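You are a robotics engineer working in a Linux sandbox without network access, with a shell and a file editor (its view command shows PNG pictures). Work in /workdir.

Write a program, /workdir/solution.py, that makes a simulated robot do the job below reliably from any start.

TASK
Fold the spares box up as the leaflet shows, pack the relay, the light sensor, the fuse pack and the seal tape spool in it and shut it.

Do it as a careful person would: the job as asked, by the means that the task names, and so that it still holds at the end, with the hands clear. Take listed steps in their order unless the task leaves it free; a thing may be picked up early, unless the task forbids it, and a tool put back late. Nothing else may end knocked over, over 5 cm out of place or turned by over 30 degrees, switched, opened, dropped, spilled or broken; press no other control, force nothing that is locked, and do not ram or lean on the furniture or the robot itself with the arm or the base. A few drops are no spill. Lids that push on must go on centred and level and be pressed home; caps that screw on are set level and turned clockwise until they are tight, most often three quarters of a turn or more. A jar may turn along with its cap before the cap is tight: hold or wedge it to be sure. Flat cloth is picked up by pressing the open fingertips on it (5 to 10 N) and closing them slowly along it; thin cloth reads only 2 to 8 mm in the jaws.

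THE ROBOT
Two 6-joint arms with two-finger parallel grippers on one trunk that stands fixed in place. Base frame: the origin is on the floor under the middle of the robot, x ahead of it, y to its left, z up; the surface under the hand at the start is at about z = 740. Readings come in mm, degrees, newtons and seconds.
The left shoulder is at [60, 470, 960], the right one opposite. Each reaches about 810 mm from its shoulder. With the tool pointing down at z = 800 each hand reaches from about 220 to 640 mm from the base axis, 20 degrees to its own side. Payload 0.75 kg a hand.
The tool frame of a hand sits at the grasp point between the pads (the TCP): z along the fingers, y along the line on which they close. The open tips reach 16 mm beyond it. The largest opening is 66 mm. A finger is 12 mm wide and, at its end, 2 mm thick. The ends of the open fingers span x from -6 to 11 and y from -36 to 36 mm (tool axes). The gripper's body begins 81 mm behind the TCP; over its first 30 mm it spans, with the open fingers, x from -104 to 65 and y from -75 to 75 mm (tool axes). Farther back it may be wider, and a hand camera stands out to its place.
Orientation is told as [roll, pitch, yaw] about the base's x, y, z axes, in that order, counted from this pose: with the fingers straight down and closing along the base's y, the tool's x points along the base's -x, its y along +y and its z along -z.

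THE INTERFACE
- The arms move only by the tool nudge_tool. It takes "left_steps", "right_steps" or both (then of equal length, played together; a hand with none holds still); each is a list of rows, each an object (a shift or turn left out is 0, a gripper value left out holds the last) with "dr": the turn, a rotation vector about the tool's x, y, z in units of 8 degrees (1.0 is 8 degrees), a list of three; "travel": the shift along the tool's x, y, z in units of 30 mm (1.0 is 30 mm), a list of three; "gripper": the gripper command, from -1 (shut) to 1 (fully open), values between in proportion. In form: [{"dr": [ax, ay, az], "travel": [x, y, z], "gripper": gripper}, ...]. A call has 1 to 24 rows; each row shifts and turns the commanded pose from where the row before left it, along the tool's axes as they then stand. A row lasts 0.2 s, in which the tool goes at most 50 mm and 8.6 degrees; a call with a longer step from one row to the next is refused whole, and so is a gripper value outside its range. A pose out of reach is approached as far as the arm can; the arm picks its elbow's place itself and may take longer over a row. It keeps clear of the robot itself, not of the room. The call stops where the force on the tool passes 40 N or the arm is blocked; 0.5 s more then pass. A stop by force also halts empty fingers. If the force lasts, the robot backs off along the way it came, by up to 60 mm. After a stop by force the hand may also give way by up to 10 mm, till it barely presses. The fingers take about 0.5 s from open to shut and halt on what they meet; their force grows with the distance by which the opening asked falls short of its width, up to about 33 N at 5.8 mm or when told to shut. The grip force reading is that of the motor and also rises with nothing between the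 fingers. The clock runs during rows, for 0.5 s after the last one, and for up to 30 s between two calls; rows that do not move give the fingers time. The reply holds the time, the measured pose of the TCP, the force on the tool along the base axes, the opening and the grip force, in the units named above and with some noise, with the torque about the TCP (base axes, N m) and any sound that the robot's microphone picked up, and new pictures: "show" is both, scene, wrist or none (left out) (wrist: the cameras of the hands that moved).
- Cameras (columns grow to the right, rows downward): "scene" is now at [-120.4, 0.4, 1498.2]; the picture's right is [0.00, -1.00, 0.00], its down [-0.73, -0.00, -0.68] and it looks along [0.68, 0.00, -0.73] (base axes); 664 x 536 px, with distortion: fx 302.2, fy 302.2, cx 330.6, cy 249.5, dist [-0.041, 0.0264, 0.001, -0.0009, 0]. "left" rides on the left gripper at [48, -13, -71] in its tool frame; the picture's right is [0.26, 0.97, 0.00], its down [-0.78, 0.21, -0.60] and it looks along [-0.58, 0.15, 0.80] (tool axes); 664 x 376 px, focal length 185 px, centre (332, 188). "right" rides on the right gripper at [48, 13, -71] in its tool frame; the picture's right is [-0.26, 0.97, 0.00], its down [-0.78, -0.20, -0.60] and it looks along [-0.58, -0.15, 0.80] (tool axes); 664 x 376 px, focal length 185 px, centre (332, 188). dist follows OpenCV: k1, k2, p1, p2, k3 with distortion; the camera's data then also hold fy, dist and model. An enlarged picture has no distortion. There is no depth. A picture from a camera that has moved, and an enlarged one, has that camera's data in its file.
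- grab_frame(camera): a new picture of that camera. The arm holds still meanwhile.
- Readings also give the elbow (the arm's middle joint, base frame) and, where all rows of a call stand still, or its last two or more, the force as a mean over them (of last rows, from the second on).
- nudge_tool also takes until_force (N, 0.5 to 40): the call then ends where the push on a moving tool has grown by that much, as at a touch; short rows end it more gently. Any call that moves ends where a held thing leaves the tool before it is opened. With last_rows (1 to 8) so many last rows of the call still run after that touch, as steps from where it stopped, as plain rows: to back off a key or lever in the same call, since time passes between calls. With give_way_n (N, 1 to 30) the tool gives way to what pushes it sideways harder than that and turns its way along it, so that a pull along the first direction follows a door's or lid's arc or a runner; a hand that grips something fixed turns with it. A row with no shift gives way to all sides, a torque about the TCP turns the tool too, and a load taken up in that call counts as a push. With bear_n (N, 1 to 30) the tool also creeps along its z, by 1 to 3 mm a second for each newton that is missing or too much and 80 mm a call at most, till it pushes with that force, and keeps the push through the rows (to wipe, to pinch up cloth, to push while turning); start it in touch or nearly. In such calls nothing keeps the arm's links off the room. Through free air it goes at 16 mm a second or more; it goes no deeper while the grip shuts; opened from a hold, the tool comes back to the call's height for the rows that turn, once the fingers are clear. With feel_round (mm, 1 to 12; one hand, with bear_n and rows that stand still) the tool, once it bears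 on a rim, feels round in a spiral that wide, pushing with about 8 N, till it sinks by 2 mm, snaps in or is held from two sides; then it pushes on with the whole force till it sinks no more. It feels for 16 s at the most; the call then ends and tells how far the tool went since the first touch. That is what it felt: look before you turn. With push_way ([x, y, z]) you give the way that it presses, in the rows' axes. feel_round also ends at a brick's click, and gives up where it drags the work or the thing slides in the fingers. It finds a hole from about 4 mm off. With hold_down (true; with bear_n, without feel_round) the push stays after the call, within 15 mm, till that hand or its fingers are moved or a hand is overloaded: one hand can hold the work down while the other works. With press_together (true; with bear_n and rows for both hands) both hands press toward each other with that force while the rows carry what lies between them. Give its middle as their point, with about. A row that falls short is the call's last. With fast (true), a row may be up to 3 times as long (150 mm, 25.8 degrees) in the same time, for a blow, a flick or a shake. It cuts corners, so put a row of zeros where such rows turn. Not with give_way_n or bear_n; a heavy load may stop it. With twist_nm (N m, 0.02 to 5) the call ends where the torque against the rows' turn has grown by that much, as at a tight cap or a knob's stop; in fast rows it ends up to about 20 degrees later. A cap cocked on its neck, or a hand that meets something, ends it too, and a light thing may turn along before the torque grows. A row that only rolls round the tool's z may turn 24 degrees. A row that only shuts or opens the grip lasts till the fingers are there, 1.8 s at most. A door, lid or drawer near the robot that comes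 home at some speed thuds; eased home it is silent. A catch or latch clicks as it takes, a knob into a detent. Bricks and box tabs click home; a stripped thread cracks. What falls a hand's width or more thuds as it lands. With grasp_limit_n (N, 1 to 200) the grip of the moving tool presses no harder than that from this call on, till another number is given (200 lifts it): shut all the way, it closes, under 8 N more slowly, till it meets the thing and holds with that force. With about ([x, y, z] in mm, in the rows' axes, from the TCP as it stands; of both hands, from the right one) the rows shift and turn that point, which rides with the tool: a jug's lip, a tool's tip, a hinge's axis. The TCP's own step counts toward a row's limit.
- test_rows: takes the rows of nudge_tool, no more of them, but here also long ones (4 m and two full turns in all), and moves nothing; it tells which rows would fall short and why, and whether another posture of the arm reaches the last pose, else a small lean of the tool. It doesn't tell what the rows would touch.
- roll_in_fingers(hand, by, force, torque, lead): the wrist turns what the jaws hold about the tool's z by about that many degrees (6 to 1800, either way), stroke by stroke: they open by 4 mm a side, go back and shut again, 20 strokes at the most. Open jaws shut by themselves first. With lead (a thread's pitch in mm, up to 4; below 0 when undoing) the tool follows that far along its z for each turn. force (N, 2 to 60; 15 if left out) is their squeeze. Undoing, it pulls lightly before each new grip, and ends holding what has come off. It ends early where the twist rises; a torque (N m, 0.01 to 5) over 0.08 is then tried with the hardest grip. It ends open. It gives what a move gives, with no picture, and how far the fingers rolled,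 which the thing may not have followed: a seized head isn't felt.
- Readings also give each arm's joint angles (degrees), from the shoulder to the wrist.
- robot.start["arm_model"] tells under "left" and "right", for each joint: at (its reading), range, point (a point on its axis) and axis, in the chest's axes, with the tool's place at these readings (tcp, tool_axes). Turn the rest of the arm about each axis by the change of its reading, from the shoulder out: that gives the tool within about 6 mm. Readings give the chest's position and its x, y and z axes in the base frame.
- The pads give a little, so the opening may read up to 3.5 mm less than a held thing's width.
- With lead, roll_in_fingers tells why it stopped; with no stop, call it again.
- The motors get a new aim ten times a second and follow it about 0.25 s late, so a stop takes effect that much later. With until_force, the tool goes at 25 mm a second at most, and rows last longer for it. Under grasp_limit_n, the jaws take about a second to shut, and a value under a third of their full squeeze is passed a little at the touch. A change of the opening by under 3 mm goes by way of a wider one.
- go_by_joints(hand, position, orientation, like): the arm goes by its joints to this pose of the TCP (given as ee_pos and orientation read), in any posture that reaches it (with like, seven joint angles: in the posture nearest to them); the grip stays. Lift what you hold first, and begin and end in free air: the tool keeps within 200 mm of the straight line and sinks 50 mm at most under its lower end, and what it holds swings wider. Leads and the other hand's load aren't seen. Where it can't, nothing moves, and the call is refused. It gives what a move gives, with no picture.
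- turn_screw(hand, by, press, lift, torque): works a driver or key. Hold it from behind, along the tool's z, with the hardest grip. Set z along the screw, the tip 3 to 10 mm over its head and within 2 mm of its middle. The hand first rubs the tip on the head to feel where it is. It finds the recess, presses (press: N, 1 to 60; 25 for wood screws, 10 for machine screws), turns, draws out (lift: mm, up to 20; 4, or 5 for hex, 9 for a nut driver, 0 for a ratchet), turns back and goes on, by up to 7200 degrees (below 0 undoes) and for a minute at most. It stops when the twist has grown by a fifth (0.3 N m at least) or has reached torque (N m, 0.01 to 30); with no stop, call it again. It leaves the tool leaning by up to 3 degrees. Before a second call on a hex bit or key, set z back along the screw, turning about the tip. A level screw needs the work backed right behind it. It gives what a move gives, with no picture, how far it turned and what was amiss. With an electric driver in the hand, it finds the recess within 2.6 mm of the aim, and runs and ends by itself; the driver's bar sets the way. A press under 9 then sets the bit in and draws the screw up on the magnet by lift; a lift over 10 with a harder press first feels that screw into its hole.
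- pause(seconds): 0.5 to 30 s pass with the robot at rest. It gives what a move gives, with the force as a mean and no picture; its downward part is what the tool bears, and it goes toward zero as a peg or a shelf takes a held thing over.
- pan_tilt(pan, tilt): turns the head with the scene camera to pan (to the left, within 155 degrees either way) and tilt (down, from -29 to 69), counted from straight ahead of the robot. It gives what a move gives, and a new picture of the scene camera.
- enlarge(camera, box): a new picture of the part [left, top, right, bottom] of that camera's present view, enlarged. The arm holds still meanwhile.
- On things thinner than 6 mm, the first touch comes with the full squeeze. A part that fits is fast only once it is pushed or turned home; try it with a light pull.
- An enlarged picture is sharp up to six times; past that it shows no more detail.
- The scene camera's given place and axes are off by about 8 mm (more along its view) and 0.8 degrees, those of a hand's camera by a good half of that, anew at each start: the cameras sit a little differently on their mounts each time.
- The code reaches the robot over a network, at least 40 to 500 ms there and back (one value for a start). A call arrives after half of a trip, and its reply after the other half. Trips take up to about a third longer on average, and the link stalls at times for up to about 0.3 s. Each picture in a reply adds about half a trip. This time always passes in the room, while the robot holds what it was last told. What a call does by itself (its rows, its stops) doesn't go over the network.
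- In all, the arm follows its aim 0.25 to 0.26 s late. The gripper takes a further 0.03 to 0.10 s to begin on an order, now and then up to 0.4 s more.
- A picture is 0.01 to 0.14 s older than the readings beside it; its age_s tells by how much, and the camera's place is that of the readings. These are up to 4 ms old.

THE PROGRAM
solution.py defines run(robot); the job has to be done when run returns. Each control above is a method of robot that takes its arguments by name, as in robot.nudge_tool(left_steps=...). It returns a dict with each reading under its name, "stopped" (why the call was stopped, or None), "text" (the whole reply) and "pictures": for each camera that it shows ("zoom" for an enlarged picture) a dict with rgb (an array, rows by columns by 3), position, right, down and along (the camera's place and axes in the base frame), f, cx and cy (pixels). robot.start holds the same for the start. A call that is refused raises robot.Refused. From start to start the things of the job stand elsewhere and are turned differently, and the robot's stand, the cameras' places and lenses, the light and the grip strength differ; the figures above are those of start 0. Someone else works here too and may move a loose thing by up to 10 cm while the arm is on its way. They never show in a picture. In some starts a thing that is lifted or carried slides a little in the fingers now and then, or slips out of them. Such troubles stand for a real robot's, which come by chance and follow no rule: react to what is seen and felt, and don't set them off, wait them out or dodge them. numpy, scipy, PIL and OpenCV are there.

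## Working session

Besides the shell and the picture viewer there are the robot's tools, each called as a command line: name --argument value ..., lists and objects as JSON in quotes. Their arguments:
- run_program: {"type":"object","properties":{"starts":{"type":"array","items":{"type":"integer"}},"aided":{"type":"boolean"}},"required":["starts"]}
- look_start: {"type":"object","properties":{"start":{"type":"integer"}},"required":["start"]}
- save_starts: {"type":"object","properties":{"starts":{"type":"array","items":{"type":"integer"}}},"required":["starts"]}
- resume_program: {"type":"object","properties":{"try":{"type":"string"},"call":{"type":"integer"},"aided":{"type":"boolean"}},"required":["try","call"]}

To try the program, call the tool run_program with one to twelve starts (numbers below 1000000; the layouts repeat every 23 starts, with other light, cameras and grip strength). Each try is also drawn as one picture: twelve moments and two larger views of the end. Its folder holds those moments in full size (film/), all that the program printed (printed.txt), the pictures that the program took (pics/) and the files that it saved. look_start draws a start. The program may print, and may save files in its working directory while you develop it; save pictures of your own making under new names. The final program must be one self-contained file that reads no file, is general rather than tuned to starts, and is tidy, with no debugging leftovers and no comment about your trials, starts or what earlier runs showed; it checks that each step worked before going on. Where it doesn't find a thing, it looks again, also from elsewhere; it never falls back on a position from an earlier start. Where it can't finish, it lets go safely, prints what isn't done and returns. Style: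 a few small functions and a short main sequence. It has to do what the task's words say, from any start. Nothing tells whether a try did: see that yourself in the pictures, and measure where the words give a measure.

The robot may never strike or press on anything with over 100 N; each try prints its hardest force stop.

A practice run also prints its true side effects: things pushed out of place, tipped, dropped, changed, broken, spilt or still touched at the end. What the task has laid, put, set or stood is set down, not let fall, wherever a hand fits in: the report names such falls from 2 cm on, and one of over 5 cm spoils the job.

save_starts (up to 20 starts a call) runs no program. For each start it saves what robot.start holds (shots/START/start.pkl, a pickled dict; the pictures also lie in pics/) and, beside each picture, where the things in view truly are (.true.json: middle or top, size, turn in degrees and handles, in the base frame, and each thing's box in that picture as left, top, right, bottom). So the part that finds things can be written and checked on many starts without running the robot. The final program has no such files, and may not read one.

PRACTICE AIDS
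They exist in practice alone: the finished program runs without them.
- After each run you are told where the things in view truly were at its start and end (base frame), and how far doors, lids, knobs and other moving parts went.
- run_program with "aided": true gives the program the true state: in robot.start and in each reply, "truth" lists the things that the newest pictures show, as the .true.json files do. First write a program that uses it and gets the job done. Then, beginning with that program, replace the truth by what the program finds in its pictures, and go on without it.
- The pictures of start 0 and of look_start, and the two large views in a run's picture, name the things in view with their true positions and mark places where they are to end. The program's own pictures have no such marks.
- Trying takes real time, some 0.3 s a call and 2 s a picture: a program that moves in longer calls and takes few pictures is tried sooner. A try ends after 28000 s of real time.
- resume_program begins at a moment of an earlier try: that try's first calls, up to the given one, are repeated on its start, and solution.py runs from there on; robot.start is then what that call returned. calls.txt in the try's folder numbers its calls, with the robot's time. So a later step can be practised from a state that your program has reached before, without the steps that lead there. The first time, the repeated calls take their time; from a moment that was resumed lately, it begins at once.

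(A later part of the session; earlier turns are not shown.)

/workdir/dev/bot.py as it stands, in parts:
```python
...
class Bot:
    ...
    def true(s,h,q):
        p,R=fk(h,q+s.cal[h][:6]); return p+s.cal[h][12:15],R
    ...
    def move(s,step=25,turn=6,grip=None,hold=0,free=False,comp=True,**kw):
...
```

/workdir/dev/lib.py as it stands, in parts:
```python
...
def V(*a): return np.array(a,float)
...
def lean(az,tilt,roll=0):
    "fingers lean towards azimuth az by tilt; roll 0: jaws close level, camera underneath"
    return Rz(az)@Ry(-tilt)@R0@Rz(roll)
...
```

```bash
cd /workdir; ls; ls dev runs; cat mk.sh; cat dev/lib.py dev/kin.py
```

```text
an1.py
an2.py
an3.py
an4.py
an5.py
an6.py
dev
geo.py
mk.sh
mont.py
ov.py
pics
pnp.pkl
rect.py
runs
s19.pkl
shots
solution.py
start0
dev:
base0.py
bot.py
e1.py
e2.py
e3.py
e4.py
e5.py
e6.py
e7.py
e8.py
e9.py
kin.py
lib.py
vis.py

runs:
002_start0
003_start0
004_start0
005_start0
006_start2
006_start5
006_start7
007_start19
008_start19
009_start19
010_start19
011_start19
012_start19
013_start19
#!/bin/bash
# mk.sh experiment [state.pkl]
cd /workdir
cat dev/lib.py dev/kin.py dev/vis.py dev/bot.py > solution.py
if [ -n "$2" ]; then python3 -c "
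import base64;print('import base64\nSTATE=pickle.loads(base64.b64decode(%r))'%base64.b64encode(open('$2','rb').read()))" >> solution.py; fi
cat dev/$1.py >> solution.py
import numpy as np, pickle, cv2
from scipy.spatial.transform import Rotation as Rot
np.set_printoptions(precision=1, suppress=True, linewidth=200)
R0=np.diag([-1.,1,-1])
HANDS=('left','right')
def ori(o): return Rot.from_euler('xyz',o,degrees=True).as_matrix()@R0
def rpy(R): return Rot.from_matrix(R@R0).as_euler('xyz',degrees=True)
def Rz(a):
    c,s=np.cos(np.radians(a)),np.sin(np.radians(a)); return np.array([[c,-s,0],[s,c,0],[0,0,1]])
def Ry(a):
    c,s=np.cos(np.radians(a)),np.sin(np.radians(a)); return np.array([[c,0,s],[0,1,0],[-s,0,c]])
def Rx(a):
    c,s=np.cos(np.radians(a)),np.sin(np.radians(a)); return np.array([[1,0,0],[0,c,-s],[0,s,c]])
def V(*a): return np.array(a,float)
def rotv(v): return Rot.from_rotvec(v,degrees=True).as_matrix()
def vrot(R): return Rot.from_matrix(R).as_rotvec(degrees=True)
def aim(z,x):
    z=np.array(z,float); z/=np.linalg.norm(z); x=np.array(x,float); x=x-z*(x@z); x/=np.linalg.norm(x)
    return np.stack([x,np.cross(z,x),z],1)
def lean(az,tilt,roll=0):
    "fingers lean towards azimuth az by tilt; roll 0: jaws close level, camera underneath"
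    return Rz(az)@Ry(-tilt)@R0@Rz(roll)
def proj(c,P):
    d=np.array(P)-c['position']; z=d@c['along']
    return np.stack([d@c['right']/z*c['f']+c['cx'],d@c['down']/z*c['f']+c['cy']],-1)
SH={'left':V(60,470,960),'right':V(60,-470,960)}
SG={'left':V(-1,1,1,-1,1,-1),'right':np.ones(6)}
LO=V(-175,-104,2,-175,-105,-175); HI=V(175,70,178,175,126,175)
def joints(h,r): return np.delete(r[h+'_joint angles'],2)*SG[h]
def frames(h,q):
    A=Rz(q[0]); U=A@Ry(q[1]); F=U@Ry(q[2]); G=F@Rz(q[3]); H=G@Ry(q[4]); R=H@Rz(q[5])
    e=SH[h]+U@V(59.55,0,300); w=e+F[:,2]*300
    return [SH[h],SH[h],e,w,w,w],[A[:,2],A[:,1],A[:,1],F[:,2],G[:,1],R[:,2]],R
def fk(h,q,ext=16):
    P,_,R=frames(h,q); return P[3]+R[:,2]*(200+ext),R
def ik(h,p,R,near=None,ext=16):
    w=p-R[:,2]*(200+ext)-SH[h]; az=np.degrees(np.arctan2(w[1],w[0])); r=np.hypot(w[0],w[1]); d=np.linalg.norm(w)
    a=np.hypot(59.55,300)
    if d>a+300: return None
    el=np.degrees(np.arctan2(r,w[2])); up=el-np.degrees(np.arccos((a*a+d*d-300**2)/(2*a*d))); fo=el+np.degrees(np.arccos((300**2+d*d-a*a)/(600*d)))
    q1=up-np.degrees(np.arctan2(59.55,300)); M=(Rz(az)@Ry(fo)).T@R
    b=np.degrees(np.arccos(np.clip(M[2,2],-1,1))); al=np.degrees(np.arctan2(M[1,2],M[0,2])); ga=np.degrees(np.arctan2(M[2,1],-M[2,0]))
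    wr=lambda x:(x+180)%360-180
    c=[V(az,q1,fo-q1,al,b,ga),V(az,q1,fo-q1,wr(al+180),-b,wr(ga+180))]
    return c[0] if near is None else min(c,key=lambda q:np.abs(q-near).sum())
def jac(h,q,ext=16):
    P,A,R=frames(h,q); t=P[3]+R[:,2]*(200+ext)
    return np.array([np.r_[np.cross(a,t-p),a] for p,a in zip(P,A)]).T
```

```bash
cd /workdir; cat dev/bot.py; cat dev/vis.py; cat dev/e8.py
```

```text
TIP=V(0,0,16)
def lag(h,q,d):
    P,A,R=frames(h,q); a,b=np.sin(np.radians([q[1]+11.2,q[1]+q[2]])); t=[np.cross(R[:,2],[0,0,-1])@x for x in A]
    sag=V(0,.63*a+.78*b+.22*t[1],.59*b+.2*t[1],.4*t[3],.4*t[4],0)
    return sag-V(.2,.4+.5*a,.47,.18,.17,.24)*d
class Bot:
    def __init__(s,robot,state=None):
        s.r=robot; s.last=robot.start; s.quiet=False; s.log=[]
        s.cal={h:np.zeros(15) for h in HANDS}; s.cam=robot.start['pictures'].get('scene')
        s.bias={h:np.zeros(6) for h in HANDS}; s.dirn={h:np.zeros(6) for h in HANDS}; s.des={}; s.cmd={}; s.goal={}
        for h in HANDS: s.resync(h)
        if state: s.__dict__.update(state)
    def save(s,name='state'):
        pickle.dump({k:v for k,v in s.__dict__.items() if k not in('r','last','log')},open(name+'.pkl','wb')); pickle.dump(s.log,open('log.pkl','wb')); print('SAVED',name,s.last['t'])
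    def read(s,h):
        R=ori(s.last[h+'_orientation']); p=np.array(s.last[h+'_ee_pos'])+R@TIP; q=joints(h,s.last)
        for i in range(2):
            p1,R1=fk(h,q); J=jac(h,q)*np.pi/180; J[3:]*=150
            q=q+np.linalg.solve(J.T@J+np.eye(6)*.05,J.T@np.r_[p-p1,np.radians(vrot(R@R1.T))*150])
        return q
    def resync(s,h):
        q=s.read(h); s.cmd[h]=fk(h,q); s.des[h]=q; s.dirn[h]=np.zeros(6); s.goal[h]=s.true(h,q)
    def true(s,h,q):
        p,R=fk(h,q+s.cal[h][:6]); return p+s.cal[h][12:15],R
    def pose(s,h): return s.true(h,s.read(h))
    def solve(s,h,p,R,near=None):
        q=ik(h,p-s.cal[h][12:15],R,near)
        if q is None: raise Exception(f'{h} out of reach {p}')
        q=q-s.cal[h][:6]
        if (q<LO+2).any() or (q>HI-2).any(): raise Exception(f'{h} joint limit {q} {p}')
        return q
    def sync(s,h,p,R):
        q=s.solve(h,p,R); p,R=fk(h,q-lag(h,q,0))
        s.last=s.r.go_by_joints(hand=h,position=list(p-R@TIP),orientation=list(rpy(R)),like=list(np.insert(q*SG[h],2,0)))
        s.cmd[h]=(p,R); s.des[h]=q; s.goal[h]=s.true(h,q)
    def move(s,step=25,turn=6,grip=None,hold=0,free=False,comp=True,**kw):
        ways={h:kw.pop(h) for h in HANDS if h in kw}; qs={h:[] for h in ways}
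        for k in range(len(next(iter(ways.values())))):
            n=1; a={}; b={}
            for h in ways:
                a[h]=qs[h][-1] if qs[h] else s.des[h]; p,R=s.true(h,a[h]); P,Q=ways[h][k]; b[h]=s.solve(h,P,Q,None if free else a[h])
                n=max(n,np.linalg.norm(P-p)/step,np.linalg.norm(vrot(R.T@Q))/turn)
                if free:
                    F=[fk(h,a[h]+(b[h]-a[h])*t) for t in np.linspace(0,1,9)]
                    n=max(n,*[8*max(np.linalg.norm(f[0]-g[0])/step,np.linalg.norm(vrot(f[1].T@g[1]))/turn) for f,g in zip(F,F[1:])])
            n=int(np.ceil(n-1e-6))
            for h in ways:
                p,R=s.true(h,a[h]); P,Q=s.goal[h]=ways[h][k]; q=a[h]
                for t in np.arange(1,n+1)/n:
                    q=a[h]+(b[h]-a[h])*t if free else s.solve(h,p+(P-p)*t,R@rotv(vrot(R.T@Q)*t),q)
                    qs[h].append(q)
        rows={h:[] for h in ways}
        for h in ways:
            for q in qs[h]:
                if comp: s.dirn[h]=np.clip(s.dirn[h]+(q-s.des[h])/.12,-1,1)
                s.des[h]=q; P,Q=fk(h,q+s.bias[h]-lag(h,q,s.dirn[h])); p,R=s.cmd[h]; s.cmd[h]=(P,Q)
                row={'travel':list(R.T@(P-p-(Q-R)@TIP)/30),'dr':list(vrot(R.T@Q)/8)}
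                if grip is not None: row['gripper']=grip[h] if isinstance(grip,dict) else grip
                rows[h].append(row)
            rows[h]+=[{}]*hold
        for i in range(0,len(rows[h]),24):
            s.last=s.r.nudge_tool(**{h+'_steps':rows[h][i:i+24] for h in rows},**kw)
            for l in s.last['text'].split('\n'):
                if not l.startswith(('t:','left_','right_','chest','head','left joints','right joints','stops so')): print('  NOTE',l[:200])
            if s.last['stopped']:
                for h in rows: s.resync(h)
                break
        for h in rows: s.log.append(dict(h=h,q=s.read(h),cmd=ik(h,*s.cmd[h],near=s.des[h]),dirn=s.dirn[h],des=s.des[h],F=s.last.get(h+'_mean force',s.last[h+'_contact_force']),T=s.last[h+'_wrist_torque'],hold=hold))
        if not s.quiet: s.rep(*rows)
    def settle(s,*hs,n=3,tol=1.2):
        q=s.quiet; s.quiet=True
        for i in range(n):
            if max(np.linalg.norm(s.goal[h][0]-s.pose(h)[0]) for h in hs)<tol: break
            for h in hs: s.bias[h]=s.bias[h]+s.des[h]-s.read(h)
            s.move(**{h:[s.goal[h]] for h in hs},hold=1)
        s.quiet=q
        if not q: s.rep(*hs)
    def rep(s,*hs):
        o=f"t={s.last['t']:.0f} "
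        for h in hs:
            p,R=s.pose(h); q,Q=s.goal[h]
            try: c,B=s.box()
            except Exception: c,B=V(0,0,0),np.eye(3)
            o+=f"{h[0].upper()}{B.T@(p-c)} e{(B.T@(p-q)).round().astype(int)} F{(B.T@s.last[h+'_contact_force']).round().astype(int)} "
        print(' '.join((o+s.ang()).split()))
    def truth(s): return {t['name'].replace('spares box ',''):t for t in s.last.get('truth',[])}
    def ang(s):
        T=s.truth(); b=T.get('spares box')
        return (f"box {[int(v) for v in b['centre'][:2]]} {b['yaw']:.0f} {'t%d'%b['tilt'] if b['tilt'] else ''} " if b else '')+' '.join(sorted(''.join(w[0] for w in n.split())+f":{t['now']:.0f}" for n,t in T.items() if abs(t.get('now',0))>1))
    def box(s):
        b=s.truth()['spares box']; c=V(b['centre'][0],b['centre'][1],740); return c+getattr(s,'off',0),Rz(b['yaw']+getattr(s,'dyaw',0))
    def zoom(s,P,w=70):
        x,y=proj(s.cam,P); return s.r.enlarge(camera='scene',box=[int(x-w),int(y-w*.8),int(x+w),int(y+w*.8)])
    def camera(s,h,c,cal=None):
        cal=s.cal[h] if cal is None else cal
        p,R=fk(h,c['q']+cal[:6]); return p+cal[12:15]+R@(c['o']+cal[6:9]),R@rotv(cal[9:12])@c['C']
    def snap(s,h,box=None):
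        r=s.r.grab_frame(camera=h) if box is None else s.r.enlarge(camera=h,box=box); c=r['pictures'][h if box is None else 'zoom']
        if 'truth' in r: s.last=dict(s.last,truth=r['truth'])
        c['q']=s.read(h); p,R=fk(h,c['q']); c['o']=R.T@(c['position']-p); c['C']=R.T@camera_axes(c); return c
PARK={'left':(V(300,330,1000),ori([0,0,0])),'right':(V(300,-330,1000),ori([0,0,0]))}
def calibrate(b,c,B):
    obs=[]; mid=c+B@V(0,50,0); yaw0=np.degrees(np.arctan2(B[1,0],B[0,0])); c0=c.copy()
    for h,s in (('left',-1),('right',1)):
        for az,tilt,roll,back,z in ((50,10,0,90,190),(10,25,0,90,150),(95,25,0,100,130),(60,25,-90,20,140),(100,40,-60,90,110),(50,25,70,60,150),(20,35,110,60,110),(50,40,150,110,110),(60,30,0,130,90)):
            R=lean(s*az,tilt,s*roll); d=R@V(-.15,-s*.1,1)
            p=mid+V(0,0,z)-V(d[0],d[1],0)/np.hypot(d[0],d[1])*back
            for k in range(20):
                q=ik(h,p,R)
                if q is not None and q[2]>30 and q[1]<60: break
                p=p+(SH[h]-p)*V(.03,.03,0)
            if q[4]<10 or abs(q[5])>165: print('skip',h,az,q); continue
            b.move(**{h:[(p,R)]},free=True,step=35,hold=2); k=b.snap(h); pc,C=b.camera(h,k); d={}
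            r=fit_blank(k,C.T@B,C.T@(c-pc),dbg=d)
            if r and r[2]>70 and r[2]>.8*r[3]:
                del k['rgb']; obs.append((h,k,r[0],r[1],np.linalg.cholesky(np.linalg.inv(d['cov']*.3+np.eye(6)*.3)).T))
            else: print('bad',h,az,tilt,roll,r and r[2:])
        b.move(**{h:[PARK[h]]},free=True,step=35)
    sig=np.tile([1,1,1,3,2,3,4,4,4,.4,.4,.4,2,2,2],2)
    def f(x):
        out=[x[:30]/sig]; c=c0+V(x[30],x[31],0); B=Rz(yaw0+x[32])
        for h,k,R,t,W in obs:
            pc,C=b.camera(h,k,x[:15] if h=='left' else x[15:30])
            out.append(W@np.r_[np.radians(vrot(C.T@B@R.T))*300,C.T@(c-pc)-t])
        return np.concatenate(out)
    sol=least_squares(f,np.zeros(33),loss='soft_l1'); x=sol.x
    print('cal',len(obs),round(sol.cost),x[:15],x[15:30],x[30:])
    b.cal={'left':x[:15],'right':x[15:30]}; b.obs=obs; b.off=V(x[30],x[31],0); b.dyaw=x[32]
    return c0+V(x[30],x[31],0),Rz(yaw0+x[32])
def yaw_of(B): return np.degrees(np.arctan2(B[1,0],B[0,0]))
def drag(b,c1,yaw1):
    c,B=b.box(); y0=yaw_of(B); dy=(yaw1-y0+180)%360-180
    L=lean(-55,30); R=lean(55,30); pts={'left':V(0,-50,0),'right':V(0,160,0)}; O={'left':L,'right':R}
    def at(t,w): return {h:(c+(c1-c)*t+Rz(y0+dy*t)@pts[h]+V(0,0,w),Rz(dy*(t-.5))@O[h]) for h in HANDS}
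    way=lambda *a:{h:[at(*k)[h] for k in a] for h in HANDS}
    b.move(**way((0,90)),grip=-1,free=True); b.move(**way((0,16))); b.settle(*HANDS)
    b.move(**way((0,0)),step=6); b.move(**way(*[(t,0) for t in np.linspace(0,1,5)]),step=10,hold=1); b.move(**way((1,20),(1,90)),step=15)
from scipy.optimize import least_squares
from scipy.ndimage import map_coordinates
HALF=[(0,-173.7),(31,-173.7),(32,-176.8),(63,-176.8),(64,-173.7),(81,-173.7),(83.7,-126.4),(83.7,-119.6),(87.5,-119.6),(90.5,-128.5),(122,-128.5),(132.5,-109.7),(132.5,-68.2),(134.6,-68.2),
 (134.6,68.2),(132.5,68.2),(132.5,103.4),(122,123),(90.5,123),(87.5,119.6),(83,119.6),(83,126.4),(95,132),(109,148),(122,171),(122,229.7),(83,245),(83,252.7),(76.8,252.7),(65.7,291.7),(0,291.7)]
OUT=np.array(HALF+[(-u,v) for u,v in HALF[-2:0:-1]])
def edge_points(poly=OUT,gap=4):
    P=[];N=[];I=[]
    for i,(a,b) in enumerate(zip(poly,np.roll(poly,-1,0))):
        L=np.linalg.norm(b-a)
        if L<15 or (abs(a[0])<110 and abs(b[0])<110 and 125<a[1]<172) or (125<min(a[1],b[1])<170): continue
        t=(b-a)/L
        for s in np.arange(3,L-2.9,gap): P.append(np.r_[a+t*s,3]);N.append([t[1],-t[0],0]);I.append(i)
    return np.array(P),np.array(N),np.array(I)
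def camera_axes(c): return np.stack([c['right'],c['down'],c['along']],1)
def fit_blank(c,R,t,reaches=(30,15,8,4,3),dbg=None):
    "R,t: box -> camera"
    rgb=c['rgb'].astype(np.float32); ch=cv2.GaussianBlur(rgb[...,0]-rgb[...,2],(0,0),.8); lum=rgb.mean(2); H,W=ch.shape
    P,N,I=edge_points()
    def pr(X,R,t):
        Y=X@R.T+t; z=np.maximum(Y[:,2:],1); return Y[:,:2]/z*c['f']+[c['cx'],c['cy']]
    for reach in reaches:
        a=pr(P,R,t); T=pr(P+np.cross(N,[0,0,1]),R,t)-a; n=np.stack([T[:,1],-T[:,0]],1); n/=np.linalg.norm(n,axis=1)[:,None]+1e-9
        n*=np.sign(((pr(P+N,R,t)-a)*n).sum(1))[:,None]
        s=np.arange(-reach-2,reach+2.1,.5); X=a[:,None]+s[None,:,None]*n[:,None]
        pro=map_coordinates(ch,[X[...,1],X[...,0]],order=1,mode='nearest'); g=pro[:,:-4]-pro[:,4:]
        k=g[:,1:-1].argmax(1)+1; r=np.arange(len(P)); g0,g1,g2=g[r,k-1],g[r,k],g[r,k+1]
        off=s[k+2]+.5*np.clip(.5*(g0-g2)/np.minimum(g0-2*g1+g2,-1e-6),-1,1); E=a+off[:,None]*n
        o=E+n*7; out=map_coordinates(lum,[o[:,1],o[:,0]],order=1,mode='nearest'); i_=E-n*3; inn=map_coordinates(lum,[i_[:,1],i_[:,0]],order=1,mode='nearest')
        ok=(g1>12)&(out>inn*.8)&(E[:,0]>3)&(E[:,1]>3)&(E[:,0]<W-4)&(E[:,1]<H-4)
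        if ok.sum()<30: return None
        f=lambda x:((pr(P[ok],Rot.from_rotvec(x[:3]/300).as_matrix()@R,t+x[3:])-E[ok])*n[ok]).sum(1)
        sol=least_squares(lambda x:np.r_[f(x),x*.02],np.zeros(6),loss='cauchy',f_scale=reach/6)
        x=sol.x; res=f(x); R=Rot.from_rotvec(x[:3]/300).as_matrix()@R; t=t+x[3:]
    if dbg is not None:
        dbg.update(I=I[ok],res=res,scale=np.abs(((pr(P+N,R,t)-pr(P,R,t))*n).sum(1))[ok],E=E[ok],a=pr(P,R,t),cov=np.linalg.inv(sol.jac.T@sol.jac))
    return R,t,int((np.abs(res)<1).sum()),int(ok.sum())
def run(robot):
    b=Bot(robot,STATE); b.quiet=False; b.dyaw=-.4; W=lambda *p: c+B@V(*p)
    h='left'
    def at(u,w,beta,gap,v=-20,tilt=15):
        R=B@Ry(-beta)@Rx(tilt)@aim([0,0,-1],[0,-1,0]); o=B@Ry(-beta)@V(gap/2,0,0)
        return W(u,v,w)+o-R@V(11 if R[2,0]<0 else -1,0,0),R
    def G(): print('   gap',b.last[h+'_finger_gap'],b.last[h+'_finger_force']); return b.last[h+'_finger_gap']
    for lim,deep,top in ((10,-12,14),(14,-16,30)):
        c,B=b.box()
        b.move(left=[at(76,80,-3,66)],grip=1,free=True)
        b.move(left=[at(76,10,-3,66)],step=15)
        b.move(left=[at(76,-5,-3,66)],step=4)
        b.move(left=[at(76,deep,-3,60)],grip=-1,grasp_limit_n=lim,hold=2); g=G()
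        b.move(left=[at(76,deep-4,0,g),at(76,deep-4,top,g)],turn=4); g=G(); b.snap(h)
        b.last=robot.pause(seconds=3); b.rep(h); G()
        b.move(left=[b.goal[h]],grip=1,hold=2)
        b.move(left=[at(76,70,top,66)]); b.snap(h)
```

View /workdir/start0/pics/000_scene.png

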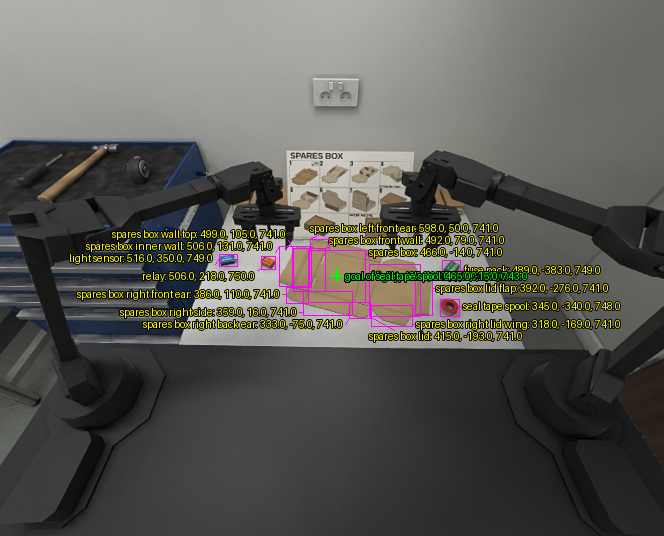

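```bash
cd /workdir; ls pics runs/012_start19 runs/012_start19/pics runs/011_start19/pics; cat runs/011_start19/printed.txt | cut -c1-200; python3 -c "
import json;d=json.load(open('shots/19/pics/000_scene.true.json'));print(json.dumps(d)[:3500])"
```

```text
pics:
m.png
ov0.png
ov1.png
rect.png

runs/011_start19/pics:
048_zoom.json
048_zoom.png
062_left.json
062_left.png
065_left.json
065_left.png
070_left.json
070_left.png

runs/012_start19:
calls.txt
film
film.png
pics
printed.txt
solution.py

runs/012_start19/pics:
048_zoom.json
048_zoom.png
056_left.json
056_left.png
061_left.json
061_left.png
068_left.json
068_left.png
073_left.json
073_left.png
[-57.3  42.5  85.2   1.6  55.3  39.4] [-46.9  65.1  44.2 -20.2 101.2  52. ]
t=78 L[109.2 -18.3 78.1] e[0 2 0] F[ 2 -1 0] box [421, 35] 173
t=79 L[110.8 -19.8 12.1] e[ 2 0 -1] F[-1 0 0] box [421, 35] 173
t=82 L[109.5 -20.9 11.8] e[ 1 -1 -1] F[ 1 -1 1] box [421, 35] 173
t=83 L[109. -20.2 7.5] e[0 0 1] F[ 1 -1 0] box [421, 35] 173
t=84 L[108.3 -19.6 4.3] e[-1 0 2] F[ 1 -1 2] box [421, 35] 173
t=85 L[108.6 -20.1 2. ] e[0 0 2] F[ 2 -3 2] box [421, 35] 173
t=86 L[108.6 -20.1 2. ] e[0 0 4] F[ 4 -4 6] box [421, 35] 173
t=86 L[108.5 -20.1 2. ] e[0 0 7] F[ 5 -6 12] box [421, 35] 173
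t=87 L[108.4 -20.1 2. ] e[-1 0 11] F[ 8 -8 20] box [421, 35] 173
t=89 L[105.2 -17.5 2.1] e[-1 4 11] F[ 8 -6 14] box [421, 34] 173
58.9 4.0
t=90 L[106.4 -18.4 3. ] e[-4 7 10] F[ 4 -3 7] box [426, 31] 174 rs:3
55.6 5.5
t=92 L[106.4 -17.9 4.7] e[-3 7 10] F[ 3 -3 7] box [427, 31] 174 rs:6
55.4 4.2
t=93 L[106.2 -18.7 6. ] e[-3 7 10] F[ 3 -2 6] box [427, 30] 174 rs:9
55.0 4.3
t=94 L[ 99. -18.3 7.2] e[-7 6 9] F[ 1 -1 4] box [424, 32] 174
40.9 0.1
t=96 L[ 89.4 -17.4 6.5] e[-5 5 8] F[ 3 -1 4] box [420, 34] 174
19.5 0.1
t=97 L[ 82.4 -17.9 3.9] e[-3 5 8] F[ 5 -2 4] box [421, 34] 174
0.1 17.6
t=98 L[ 80.4 -18.7 3.9] e[-1 6 11] F[ 5 -3 8] box [426, 31] 174
0.1 18.1
t=99 L[ 80.4 -17.9 4.2] e[-2 7 11] F[ 3 -1 6] box [427, 31] 174
0.1 18.0
Traceback (most recent call last):
  File "solution.py", line 238, in run
    b.move(left=[at(76,-7,beta,b.last[h+'_finger_gap'])],turn=2); print(b.last[h+'_finger_gap'],b.last[h+'_finger_force'])
    ~~~~~~^^^^^^^^^^^^^^^^^^^^^^^^^^^^^^^^^^^^^^^^^^^^^^^^^^^^^^
  File "solution.py", line 125, in move
    a[h]=qs[h][-1] if qs[h] else s.des[h]; p,R=s.true(h,a[h]); P,Q=ways[h][k]; b[h]=s.solve(h,P,Q,None if free else a[h])
                                                                                    ~~~~~~~^^^^^^^^^^^^^^^^^^^^^^^^^^^^^^
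  File "solution.py", line 114, in solve
    if (q<LO+2).any() or (q>HI-2).any(): raise Exception(f'{h} joint limit {q} {p}')
                                         ^^^^^^^^^^^^^^^^^^^^^^^^^^^^^^^^^^^^^^^^^^^
Exception: left joint limit [-45.6  74.7  29.5 -20.  106.4  51.2] [350.8  59.6 733. ]
{"time_s": 0.0, "things": [{"name": "spares box", "centre": [421.0, 35.0, 741.0], "size": [173.0, 143.0, 3.0], "yaw": 173.0, "tilt": 0, "foot_top_z": [740.0, 743.0], "box": [297, 268, 360, 328]}, {"name": "relay", "centre": [395.0, 363.0, 750.0], "size": [43.0, 27.0, 21.0], "yaw": -28.0, "tilt": 0, "foot_top_z": [740.0, 761.0], "box": [197, 288, 216, 306]}, {"name": "spares box inside", "top": [421.0, 33.0, 743.0], "size": [146.0, 106.0], "yaw": 173.0}, {"name": "light sensor", "centre": [548.0, 375.0, 749.0], "size": [55.0, 30.0, 18.0], "yaw": -155.0, "tilt": 0, "foot_top_z": [740.0, 758.0], "box": [211, 245, 225, 262]}, {"name": "fuse pack", "centre": [286.0, -350.0, 749.0], "size": [50.0, 32.0, 19.0], "yaw": 38.0, "tilt": 0, "foot_top_z": [740.0, 759.0], "box": [474, 333, 502, 360]}, {"name": "seal tape spool", "centre": [447.0, -420.0, 748.0], "size": [50.0, 50.0, 17.0], "yaw": -107.0, "tilt": 0, "foot_top_z": [740.0, 757.0], "box": [487, 284, 509, 302]}, {"name": "spares box right front ear", "centre": [323.0, 144.0, 741.0], "handles": [[330.0, 167.0, 741.0]], "moves": "turns", "axis": [0.99, -0.12, 0.0], "pivot": [319.0, 116.0, 741.0], "now": -0.0, "shut_open": [90.0, 0.0], "box": [271, 317, 297, 335]}, {"name": "spares box wall top", "centre": [436.0, 157.0, 741.0], "moves": "turns", "axis": [0.99, -0.12, 0.0], "pivot": [435.0, 153.0, 741.0], "now": -0.0, "shut_open": [90.0, 0.0], "box": [276, 266, 294, 315]}, {"name": "spares box inner wall", "centre": [439.0, 184.0, 741.0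], "handles": [[441.0, 199.0, 741.0]], "moves": "turns", "axis": [0.99, -0.12, 0.0], "pivot": [436.0, 160.0, 741.0], "now": 0.0, "shut_open": [90.0, 0.0], "box": [259, 264, 292, 315]}, {"name": "spares box front wall", "centre": [433.0, 130.0, 741.0], "moves": "turns", "axis": [0.99, -0.12, 0.0], "pivot": [430.0, 106.0, 741.0], "now": -0.0, "shut_open": [90.0, 0.0], "box": [278, 265, 311, 319]}, {"name": "spares box right side", "centre": [311.0, 48.0, 741.0], "moves": "turns", "axis": [0.12, 0.99, 0.0], "pivot": [335.0, 45.0, 741.0], "now": 0.0, "shut_open": [90.0, 0.0], "box": [293, 319, 352, 345]}, {"name": "spares box left front ear", "centre": [543.0, 118.0, 741.0], "handles": [[536.0, 142.0, 741.0]], "moves": "turns", "axis": [0.99, -0.12, 0.0], "pivot": [540.0, 89.0, 741.0], "now": -0.0, "shut_open": [90.0, 0.0], "box": [292, 255, 315, 268]}, {"name": "spares box left side", "centre": [531.0, 22.0, 741.0], "moves": "turns", "axis": [-0.12, -0.99, 0.0], "pivot": [507.0, 24.0, 741.0], "now": 0.0, "shut_open": [90.0, 0.0], "box": [312, 256, 361, 274]}, {"name": "spares box right back ear", "centre": [300.0, -47.0, 741.0], "handles": [[302.0, -68.0, 741.0]], "moves": "turns", "axis": [-0.99, 0.12, 0.0], "pivot": [303.0, -20.0, 741.0], "now": 0.0, "shut_open": [90.0, 0.0], "box": [349, 328, 373, 346]}, {"name": "spares box back wall", "centre": [410.0, -60.0, 741.0], "moves": "turns", "axis": [-0.99, 0.12, 0.0], "pivot": [413.0, -36.0, 741.0], "now": -0.0, "shut_open": [90.0, 0.0], "box": [352, 274, 378, 331]}, {"name": "spares box right lid wing", "centre": [299.0, -141.0, 741.0], "handles": [[284.0, -151.0, 741.0]], "moves": "turns", "axis": [0.12, 0.99, 0.0], "pivot": [318.0, -141.0, 741.0], "now": 0.0, "shut_open": [90.0, 0.0], "box": [374, 329, 423, 351]}]}
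```

```bash
cd /workdir; cat dev/e9.py; cat an6.py; cat mont.py; cut -c1-160 runs/013_start19/printed.txt | head -30
```

```text
def run(robot):
    b=Bot(robot,STATE); b.quiet=True; b.dyaw=-.4; out=[]
    for h,P,R in (('right',V(380,-280,740),lean(30,5,0)),('left',V(330,250,740),lean(-100,25,50))):
        b.move(**{h:[(P+V(0,0,80),R)]},grip=-1,free=True); b.move(**{h:[(P+V(0,0,10),R)]},step=15); n=len(b.log)
        for d in ((0,0,-3),(0,0,-6),(0,0,-9),(0,0,-12),(5,0,-12),(10,0,-12),(0,0,-12),(-10,0,-12),(0,0,-12),(0,10,-12),(0,0,-12),(0,-10,-12),(0,0,-12),(0,0,-6)):
            b.move(**{h:[(P+d,R)]},step=4,hold=3,comp=False)
        out+=b.log[n:]
        b.move(**{h:[(P+V(0,0,80),R)]})
    pickle.dump(out,open('k.pkl','wb'))
exec(open('dev/lib.py').read()); exec(open('dev/kin.py').read()); exec(open('dev/vis.py').read()); exec(open('dev/bot.py').read()); import glob
np.set_printoptions(precision=2)
L=pickle.load(open(sorted(glob.glob('runs/*/k.pkl'))[-1],'rb')); E=[];T=[]
for l in L:
    J=jac(l['h'],l['q'],0); J[:3]/=1000; tau=J.T@np.r_[l['F'],l['T']]; e=l['q']-l['cmd']-lag(l['h'],l['q'],0); E.append(e);T.append(tau)
    print(np.round(l['F']),tau,e)
E=np.array(E);T=np.array(T)
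for j in range(6): w=np.polyfit(T[:,j],E[:,j],1); print(j,w,np.std(E[:,j]-np.polyval(w,T[:,j])).round(2))
import sys,glob
from PIL import Image, ImageDraw
def mont(files,out,cols=3,w=664):
    ims=[Image.open(f).convert('RGB') for f in files]
    ims=[i.resize((w,int(i.height*w/i.width)),Image.LANCZOS) for i in ims]
    rows=[ims[i:i+cols] for i in range(0,len(ims),cols)]
    H=sum(max(i.height for i in r) for r in rows)
    W=Image.new('RGB',(w*min(cols,len(ims)),H)); y=0;k=0
    for r in rows:
        for j,i in enumerate(r):
            W.paste(i,(j*w,y)); ImageDraw.Draw(W).text((j*w+3,y+3),files[k].split('/')[-1],fill=(255,255,0)); k+=1
        y+=max(i.height for i in r)
    W.save(out)
if __name__=='__main__':
    run=sorted(glob.glob('runs/*'))[-1] if sys.argv[1]=='last' else glob.glob('runs/'+sys.argv[1]+'*')[0]
    cols=int(sys.argv[2]); w=int(sys.argv[3])
    fs=[f for f in sorted(glob.glob(run+'/pics/*.png')) if '/000_' not in f]
    if len(sys.argv)>4: fs=eval('fs['+sys.argv[4]+']') if ':' in sys.argv[4] else [fs[int(i)] for i in sys.argv[4].split(',')]
    print(run,len(fs)); mont(fs,'pics/m.png',cols,w)
  NOTE stopped in row 4 (right hand): the force on the tool passed its limit at 41 N (the readings are from after the stop); the commanded pose is now the measu
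  NOTE stopped in row 4 (right hand): the force on the tool passed its limit at 40 N (the readings are from after the stop); the commanded pose is now the measu
Traceback (most recent call last):
  File "solution.py", line 229, in run
    b.move(**{h:[(P+d,R)]},step=4,hold=3,comp=False)
    ~~~~~~^^^^^^^^^^^^^^^^^^^^^^^^^^^^^^^^^^^^^^^^^^
  File "solution.py", line 125, in move
    a[h]=qs[h][-1] if qs[h] else s.des[h]; p,R=s.true(h,a[h]); P,Q=ways[h][k]; b[h]=s.solve(h,P,Q,None if free else a[h])
                                                                                    ~~~~~~~^^^^^^^^^^^^^^^^^^^^^^^^^^^^^^
  File "solution.py", line 114, in solve
    if (q<LO+2).any() or (q>HI-2).any(): raise Exception(f'{h} joint limit {q} {p}')
                                         ^^^^^^^^^^^^^^^^^^^^^^^^^^^^^^^^^^^^^^^^^^^
Exception: left joint limit [-24.5  26.3 128.1 -52.5  33.1 173.5] [330. 250. 737.]
```

```bash
cd /workdir; cat > dev/e9.py <<'E'
def run(robot):
    b=Bot(robot,STATE); b.quiet=True; b.dyaw=-.4; out=[]
    for h,P,R in (('right',V(420,-250,740),lean(30,10,0)),('left',V(470,260,740),lean(-80,25,0))):
        b.move(**{h:[(P+V(0,0,80),R)]},grip=-1,free=True); b.move(**{h:[(P+V(0,0,10),R)]},step=15); n=len(b.log)
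        for d in ((0,0,-2),(0,0,-4),(0,0,-6),(0,0,-8),(4,0,-8),(8,0,-8),(0,0,-8),(-8,0,-8),(0,0,-8),(0,8,-8),(0,0,-8),(0,-8,-8),(0,0,-8),(0,0,-4)):
            b.move(**{h:[(P+d,R)]},step=4,hold=3,comp=False)
        out+=b.log[n:]
        b.move(**{h:[(P+V(0,0,80),R)]})
        pickle.dump(out,open('k.pkl','wb'))
E
./mk.sh e9 s19.pkl
```

```text
(no output)
```

resume_program --try "007_start19" --call 36 --aided true

```text
start 19: the program ran to its end; ended at 131 s after 34 calls; force stops 1, the hardest at 40 N; side effects: none; picture: runs/014_start19/film.png
truly, at the start (base frame, mm): spares box middle [421.0, 35.0, 741.0], turned 173.0 degrees; relay middle [395.0, 363.0, 750.0], turned -28.0 degrees; spares box inside top [421.0, 33.0, 743.0], turned 173.0 degrees; light sensor middle [548.0, 375.0, 749.0], turned -155.0 degrees; fuse pack middle [286.0, -350.0, 749.0], turned 38.0 degrees; seal tape spool middle [447.0, -420.0, 748.0], turned -107.0 degrees; spares box right front ear middle [323.0, 144.0, 741.0], turned to -0.0 degrees (shut 90.0, open 0.0); spares box wall top middle [436.0, 157.0, 741.0], turned to -0.0 degrees (shut 90.0, open 0.0); spares box inner wall middle [439.0, 184.0, 741.0], turned to 0.0 degrees (shut 90.0, open 0.0); spares box front wall middle [433.0, 130.0, 741.0], turned to -0.0 degrees (shut 90.0, open 0.0); spares box right side middle [311.0, 48.0, 741.0], turned to 0.0 degrees (shut 90.0, open 0.0); spares box left front ear middle [543.0, 118.0, 741.0], turned to -0.0 degrees (shut 90.0, open 0.0); spares box left side middle [531.0, 22.0, 741.0], turned to 0.0 degrees (shut 90.0, open 0.0); spares box right back ear middle [300.0, -47.0, 741.0], turned to 0.0 degrees (shut 90.0, open 0.0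); spares box back wall middle [410.0, -60.0, 741.0], turned to -0.0 degrees (shut 90.0, open 0.0); spares box right lid wing middle [299.0, -141.0, 741.0], turned to 0.0 degrees (shut 90.0, open 0.0)
truly, at the end (base frame, mm): spares box middle [427.0, 39.0, 742.0], turned 173.0 degrees; relay middle [395.0, 363.0, 750.0], turned -28.0 degrees; spares box inside top [427.0, 37.0, 743.0], turned 173.0 degrees; light sensor middle [548.0, 375.0, 749.0], turned -155.0 degrees; fuse pack middle [286.0, -350.0, 749.0], turned 38.0 degrees; seal tape spool middle [447.0, -420.0, 748.0], turned -107.0 degrees; spares box lid flap middle [395.0, -232.0, 741.0], turned to -0.0 degrees (shut 90.0, open 0.0); spares box inner wall middle [444.0, 188.0, 742.0], turned to -0.0 degrees (shut 90.0, open 0.0); spares box lid middle [405.0, -146.0, 742.0], turned to 0.0 degrees (shut 90.0, open 0.0); spares box wall top middle [441.0, 161.0, 742.0], turned to -0.0 degrees (shut 90.0, open 0.0); spares box left lid wing middle [504.0, -161.0, 742.0], turned to 0.1 degrees (shut 90.0, open 0.0); spares box front wall middle [438.0, 134.0, 742.0], turned to 0.0 degrees (shut 90.0, open 0.0); spares box right lid wing middle [305.0, -137.0, 742.0], turned to -0.0 degrees (shut 90.0, open 0.0); spares box left front ear middle [548.0, 122.0, 742.0], turned to 0.0 degrees (shut 90.0, open 0.0); spares box right front ear middle [328.0, 148.0, 742.0], turned to 0.0 degrees (shut 90.0, open 0.0); spares box back wall middle [416.0, -56.0, 742.0], turned to -0.0 degrees (shut 90.0, open 0.0)
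truly, parts that move: spares box right front ear turns from 90 (shut) to 0 (open) degrees: -0 at the start, -0 to -0 on the way, 0 at the end; spares box wall top turns from 90 (shut) to 0 (open) degrees: -0 at the start, -0 to -0 on the way, -0 at the end; spares box inner wall turns from 90 (shut) to 0 (open) degrees: 0 at the start, 0 to 0 on the way, -0 at the end; spares box front wall turns from 90 (shut) to 0 (open) degrees: -0 at the start, -0 to -0 on the way, 0 at the end; spares box right side turns from 90 (shut) to 0 (open) degrees: 0 at the start, 0 to 0 on the way, -0 at the end; spares box left front ear turns from 90 (shut) to 0 (open) degrees: -0 at the start, -0 to -0 on the way, 0 at the end; spares box left side turns from 90 (shut) to 0 (open) degrees: 0 at the start, 0 to 0 on the way, 0 at the end; spares box right back ear turns from 90 (shut) to 0 (open) degrees: 0 at the start, 0 to 0 on the way, 0 at the end
  NOTE stopped in row 4 (left hand): the force on the tool passed its limit at 40 N (the readings are from after the stop); the commanded pose is now the measured one
```

```bash
cd /workdir; python3 an6.py
```

```text
[-7. -5. 22.] [-0.18 -7.29 -0.98 -0.08  1.13 -0.05] [-0.21 -2.05 -0.12 -0.03  0.71 -0.22]
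[-8. -6. 25.] [-0.35 -8.18 -0.79 -0.07  1.45  0.  ] [-0.15 -2.37 -0.07 -0.32  0.87  0.19]
[-9. -6. 28.] [-0.18 -9.18 -0.96 -0.    1.61  0.03] [-0.14 -2.63 -0.15 -0.33  1.01  0.2 ]
[-10.  -7.  31.] [-0.44 -9.94 -0.94 -0.1   1.76  0.  ] [-0.15 -2.9  -0.1  -0.33  1.02  0.2 ]
[-12.  -7.  31.] [ -0.03 -10.06  -0.71  -0.02   1.83  -0.01] [ 0.13 -2.9  -0.01 -0.24  0.73  0.39]
[-12.  -7.  31.] [  0.34 -10.1   -0.69   0.07   1.86   0.02] [ 0.4  -3.02  0.21 -0.21  0.63  0.33]
[-6. -5. 31.] [ -0.19 -11.45  -3.37  -0.08   0.66  -0.03] [-0.15 -2.41 -1.06 -0.33  0.77  0.1 ]
[ 2. -1. 21.] [-0.77 -9.19 -5.2  -0.22 -1.   -0.04] [-0.72 -2.14 -1.5  -0.4  -0.38 -0.1 ]
[-4. -4. 24.] [-0.63 -9.05 -2.87 -0.12  0.28  0.03] [-0.1  -2.65 -0.48 -0.57 -0.16  0.67]
[-7. -8. 28.] [-1.17 -9.69 -1.58 -0.35  1.25 -0.06] [-1.04 -2.82 -0.21 -0.43  0.54 -0.2 ]
[-6. -5. 30.] [ -0.52 -11.03  -3.1   -0.15   0.71  -0.01] [-0.11 -2.42 -1.01 -0.5   0.64  0.58]
[-3.  1. 24.] [ 0.82 -9.82 -4.43  0.21 -0.42  0.03] [ 0.75 -2.25 -1.3  -0.15 -0.06  0.54]
[-5. -3. 25.] [-0.1  -9.37 -3.05 -0.06  0.26 -0.03] [-0.17 -2.62 -0.55 -0.16 -0.13 -0.07]
[-1. -1. 19.] [-0.1  -7.63 -3.5  -0.1  -0.39 -0.05] [-0.17 -1.99 -0.66 -0.16 -0.54 -0.06]
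[-13.   7.  24.] [ 0.27 -7.15  1.23  0.13  2.78 -0.09] [-0.07 -1.75 -0.02  0.41  1.24 -0.78]
[-15.   9.  27.] [ 0.53 -8.09  1.58  0.15  3.19 -0.16] [ 0.   -2.   -0.05  0.54  1.59 -0.93]
[-17.  10.  30.] [ 0.63 -9.    1.87  0.21  3.62 -0.16] [ 0.03 -2.32  0.08  0.57  1.65 -1.  ]
[-19.  11.  32.] [ 0.54 -9.95  1.73  0.13  3.74 -0.01] [ 0.   -0.98 -0.4  -0.1   0.04 -0.  ]
[-3.  2.  4.] [-0.02 -0.95  0.71  0.09  0.66 -0.03] [ 0.11 -1.68  0.09 -0.27  0.33  0.17]
[-4.  2.  4.] [-0.07 -0.93  0.91  0.1   0.76 -0.03] [ 0.05 -1.66  0.25 -0.64  0.17  0.85]
[ 3. -2.  4.] [-0.07 -2.68 -2.43 -0.49 -0.43  0.02] [ 0.32 -1.06 -1.01 -0.61 -0.    0.18]
[ 5. -1.  4.] [ 0.68 -2.9  -3.18 -0.52 -0.9  -0.02] [ 0.54 -1.07 -1.18 -0.56 -0.13  0.17]
[-4.  3.  5.] [ 0.53 -1.25  0.69  0.17  0.55 -0.05] [ 0.25 -1.69  0.1  -0.42  0.03  0.68]
[ 0. -1.  1.] [-0.18 -0.71 -0.56 -0.16 -0.06 -0.01] [-0.1  -1.44 -0.48 -0.32  0.04 -0.02]
[-3.  3.  5.] [ 0.78 -1.52  0.44  0.21  0.51 -0.02] [ 0.97 -1.65  0.01 -0.33  0.27  0.61]
[-2.  4.  5.] [ 0.97 -1.51  0.3   0.24  0.41  0.04] [ 1.36 -1.66  0.05 -0.28  0.11  0.76]
[1. 1. 2.] [ 0.51 -1.   -0.65 -0.06 -0.18 -0.03] [ 0.13 -1.4  -0.52 -0.41 -0.15  0.27]
[ 2. -2.  2.] [-0.31 -1.7  -1.67 -0.39 -0.34  0.01] [ 0.11 -0.8  -0.71 -0.29 -0.29  0.13]
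0 [0.72 0.03] 0.26
1 [ 0.12 -1.25] 0.42
2 [ 0.22 -0.15] 0.27
3 [ 0.73 -0.21] 0.26
4 [0.36 0.05] 0.35
5 [7.3  0.31] 0.29
```

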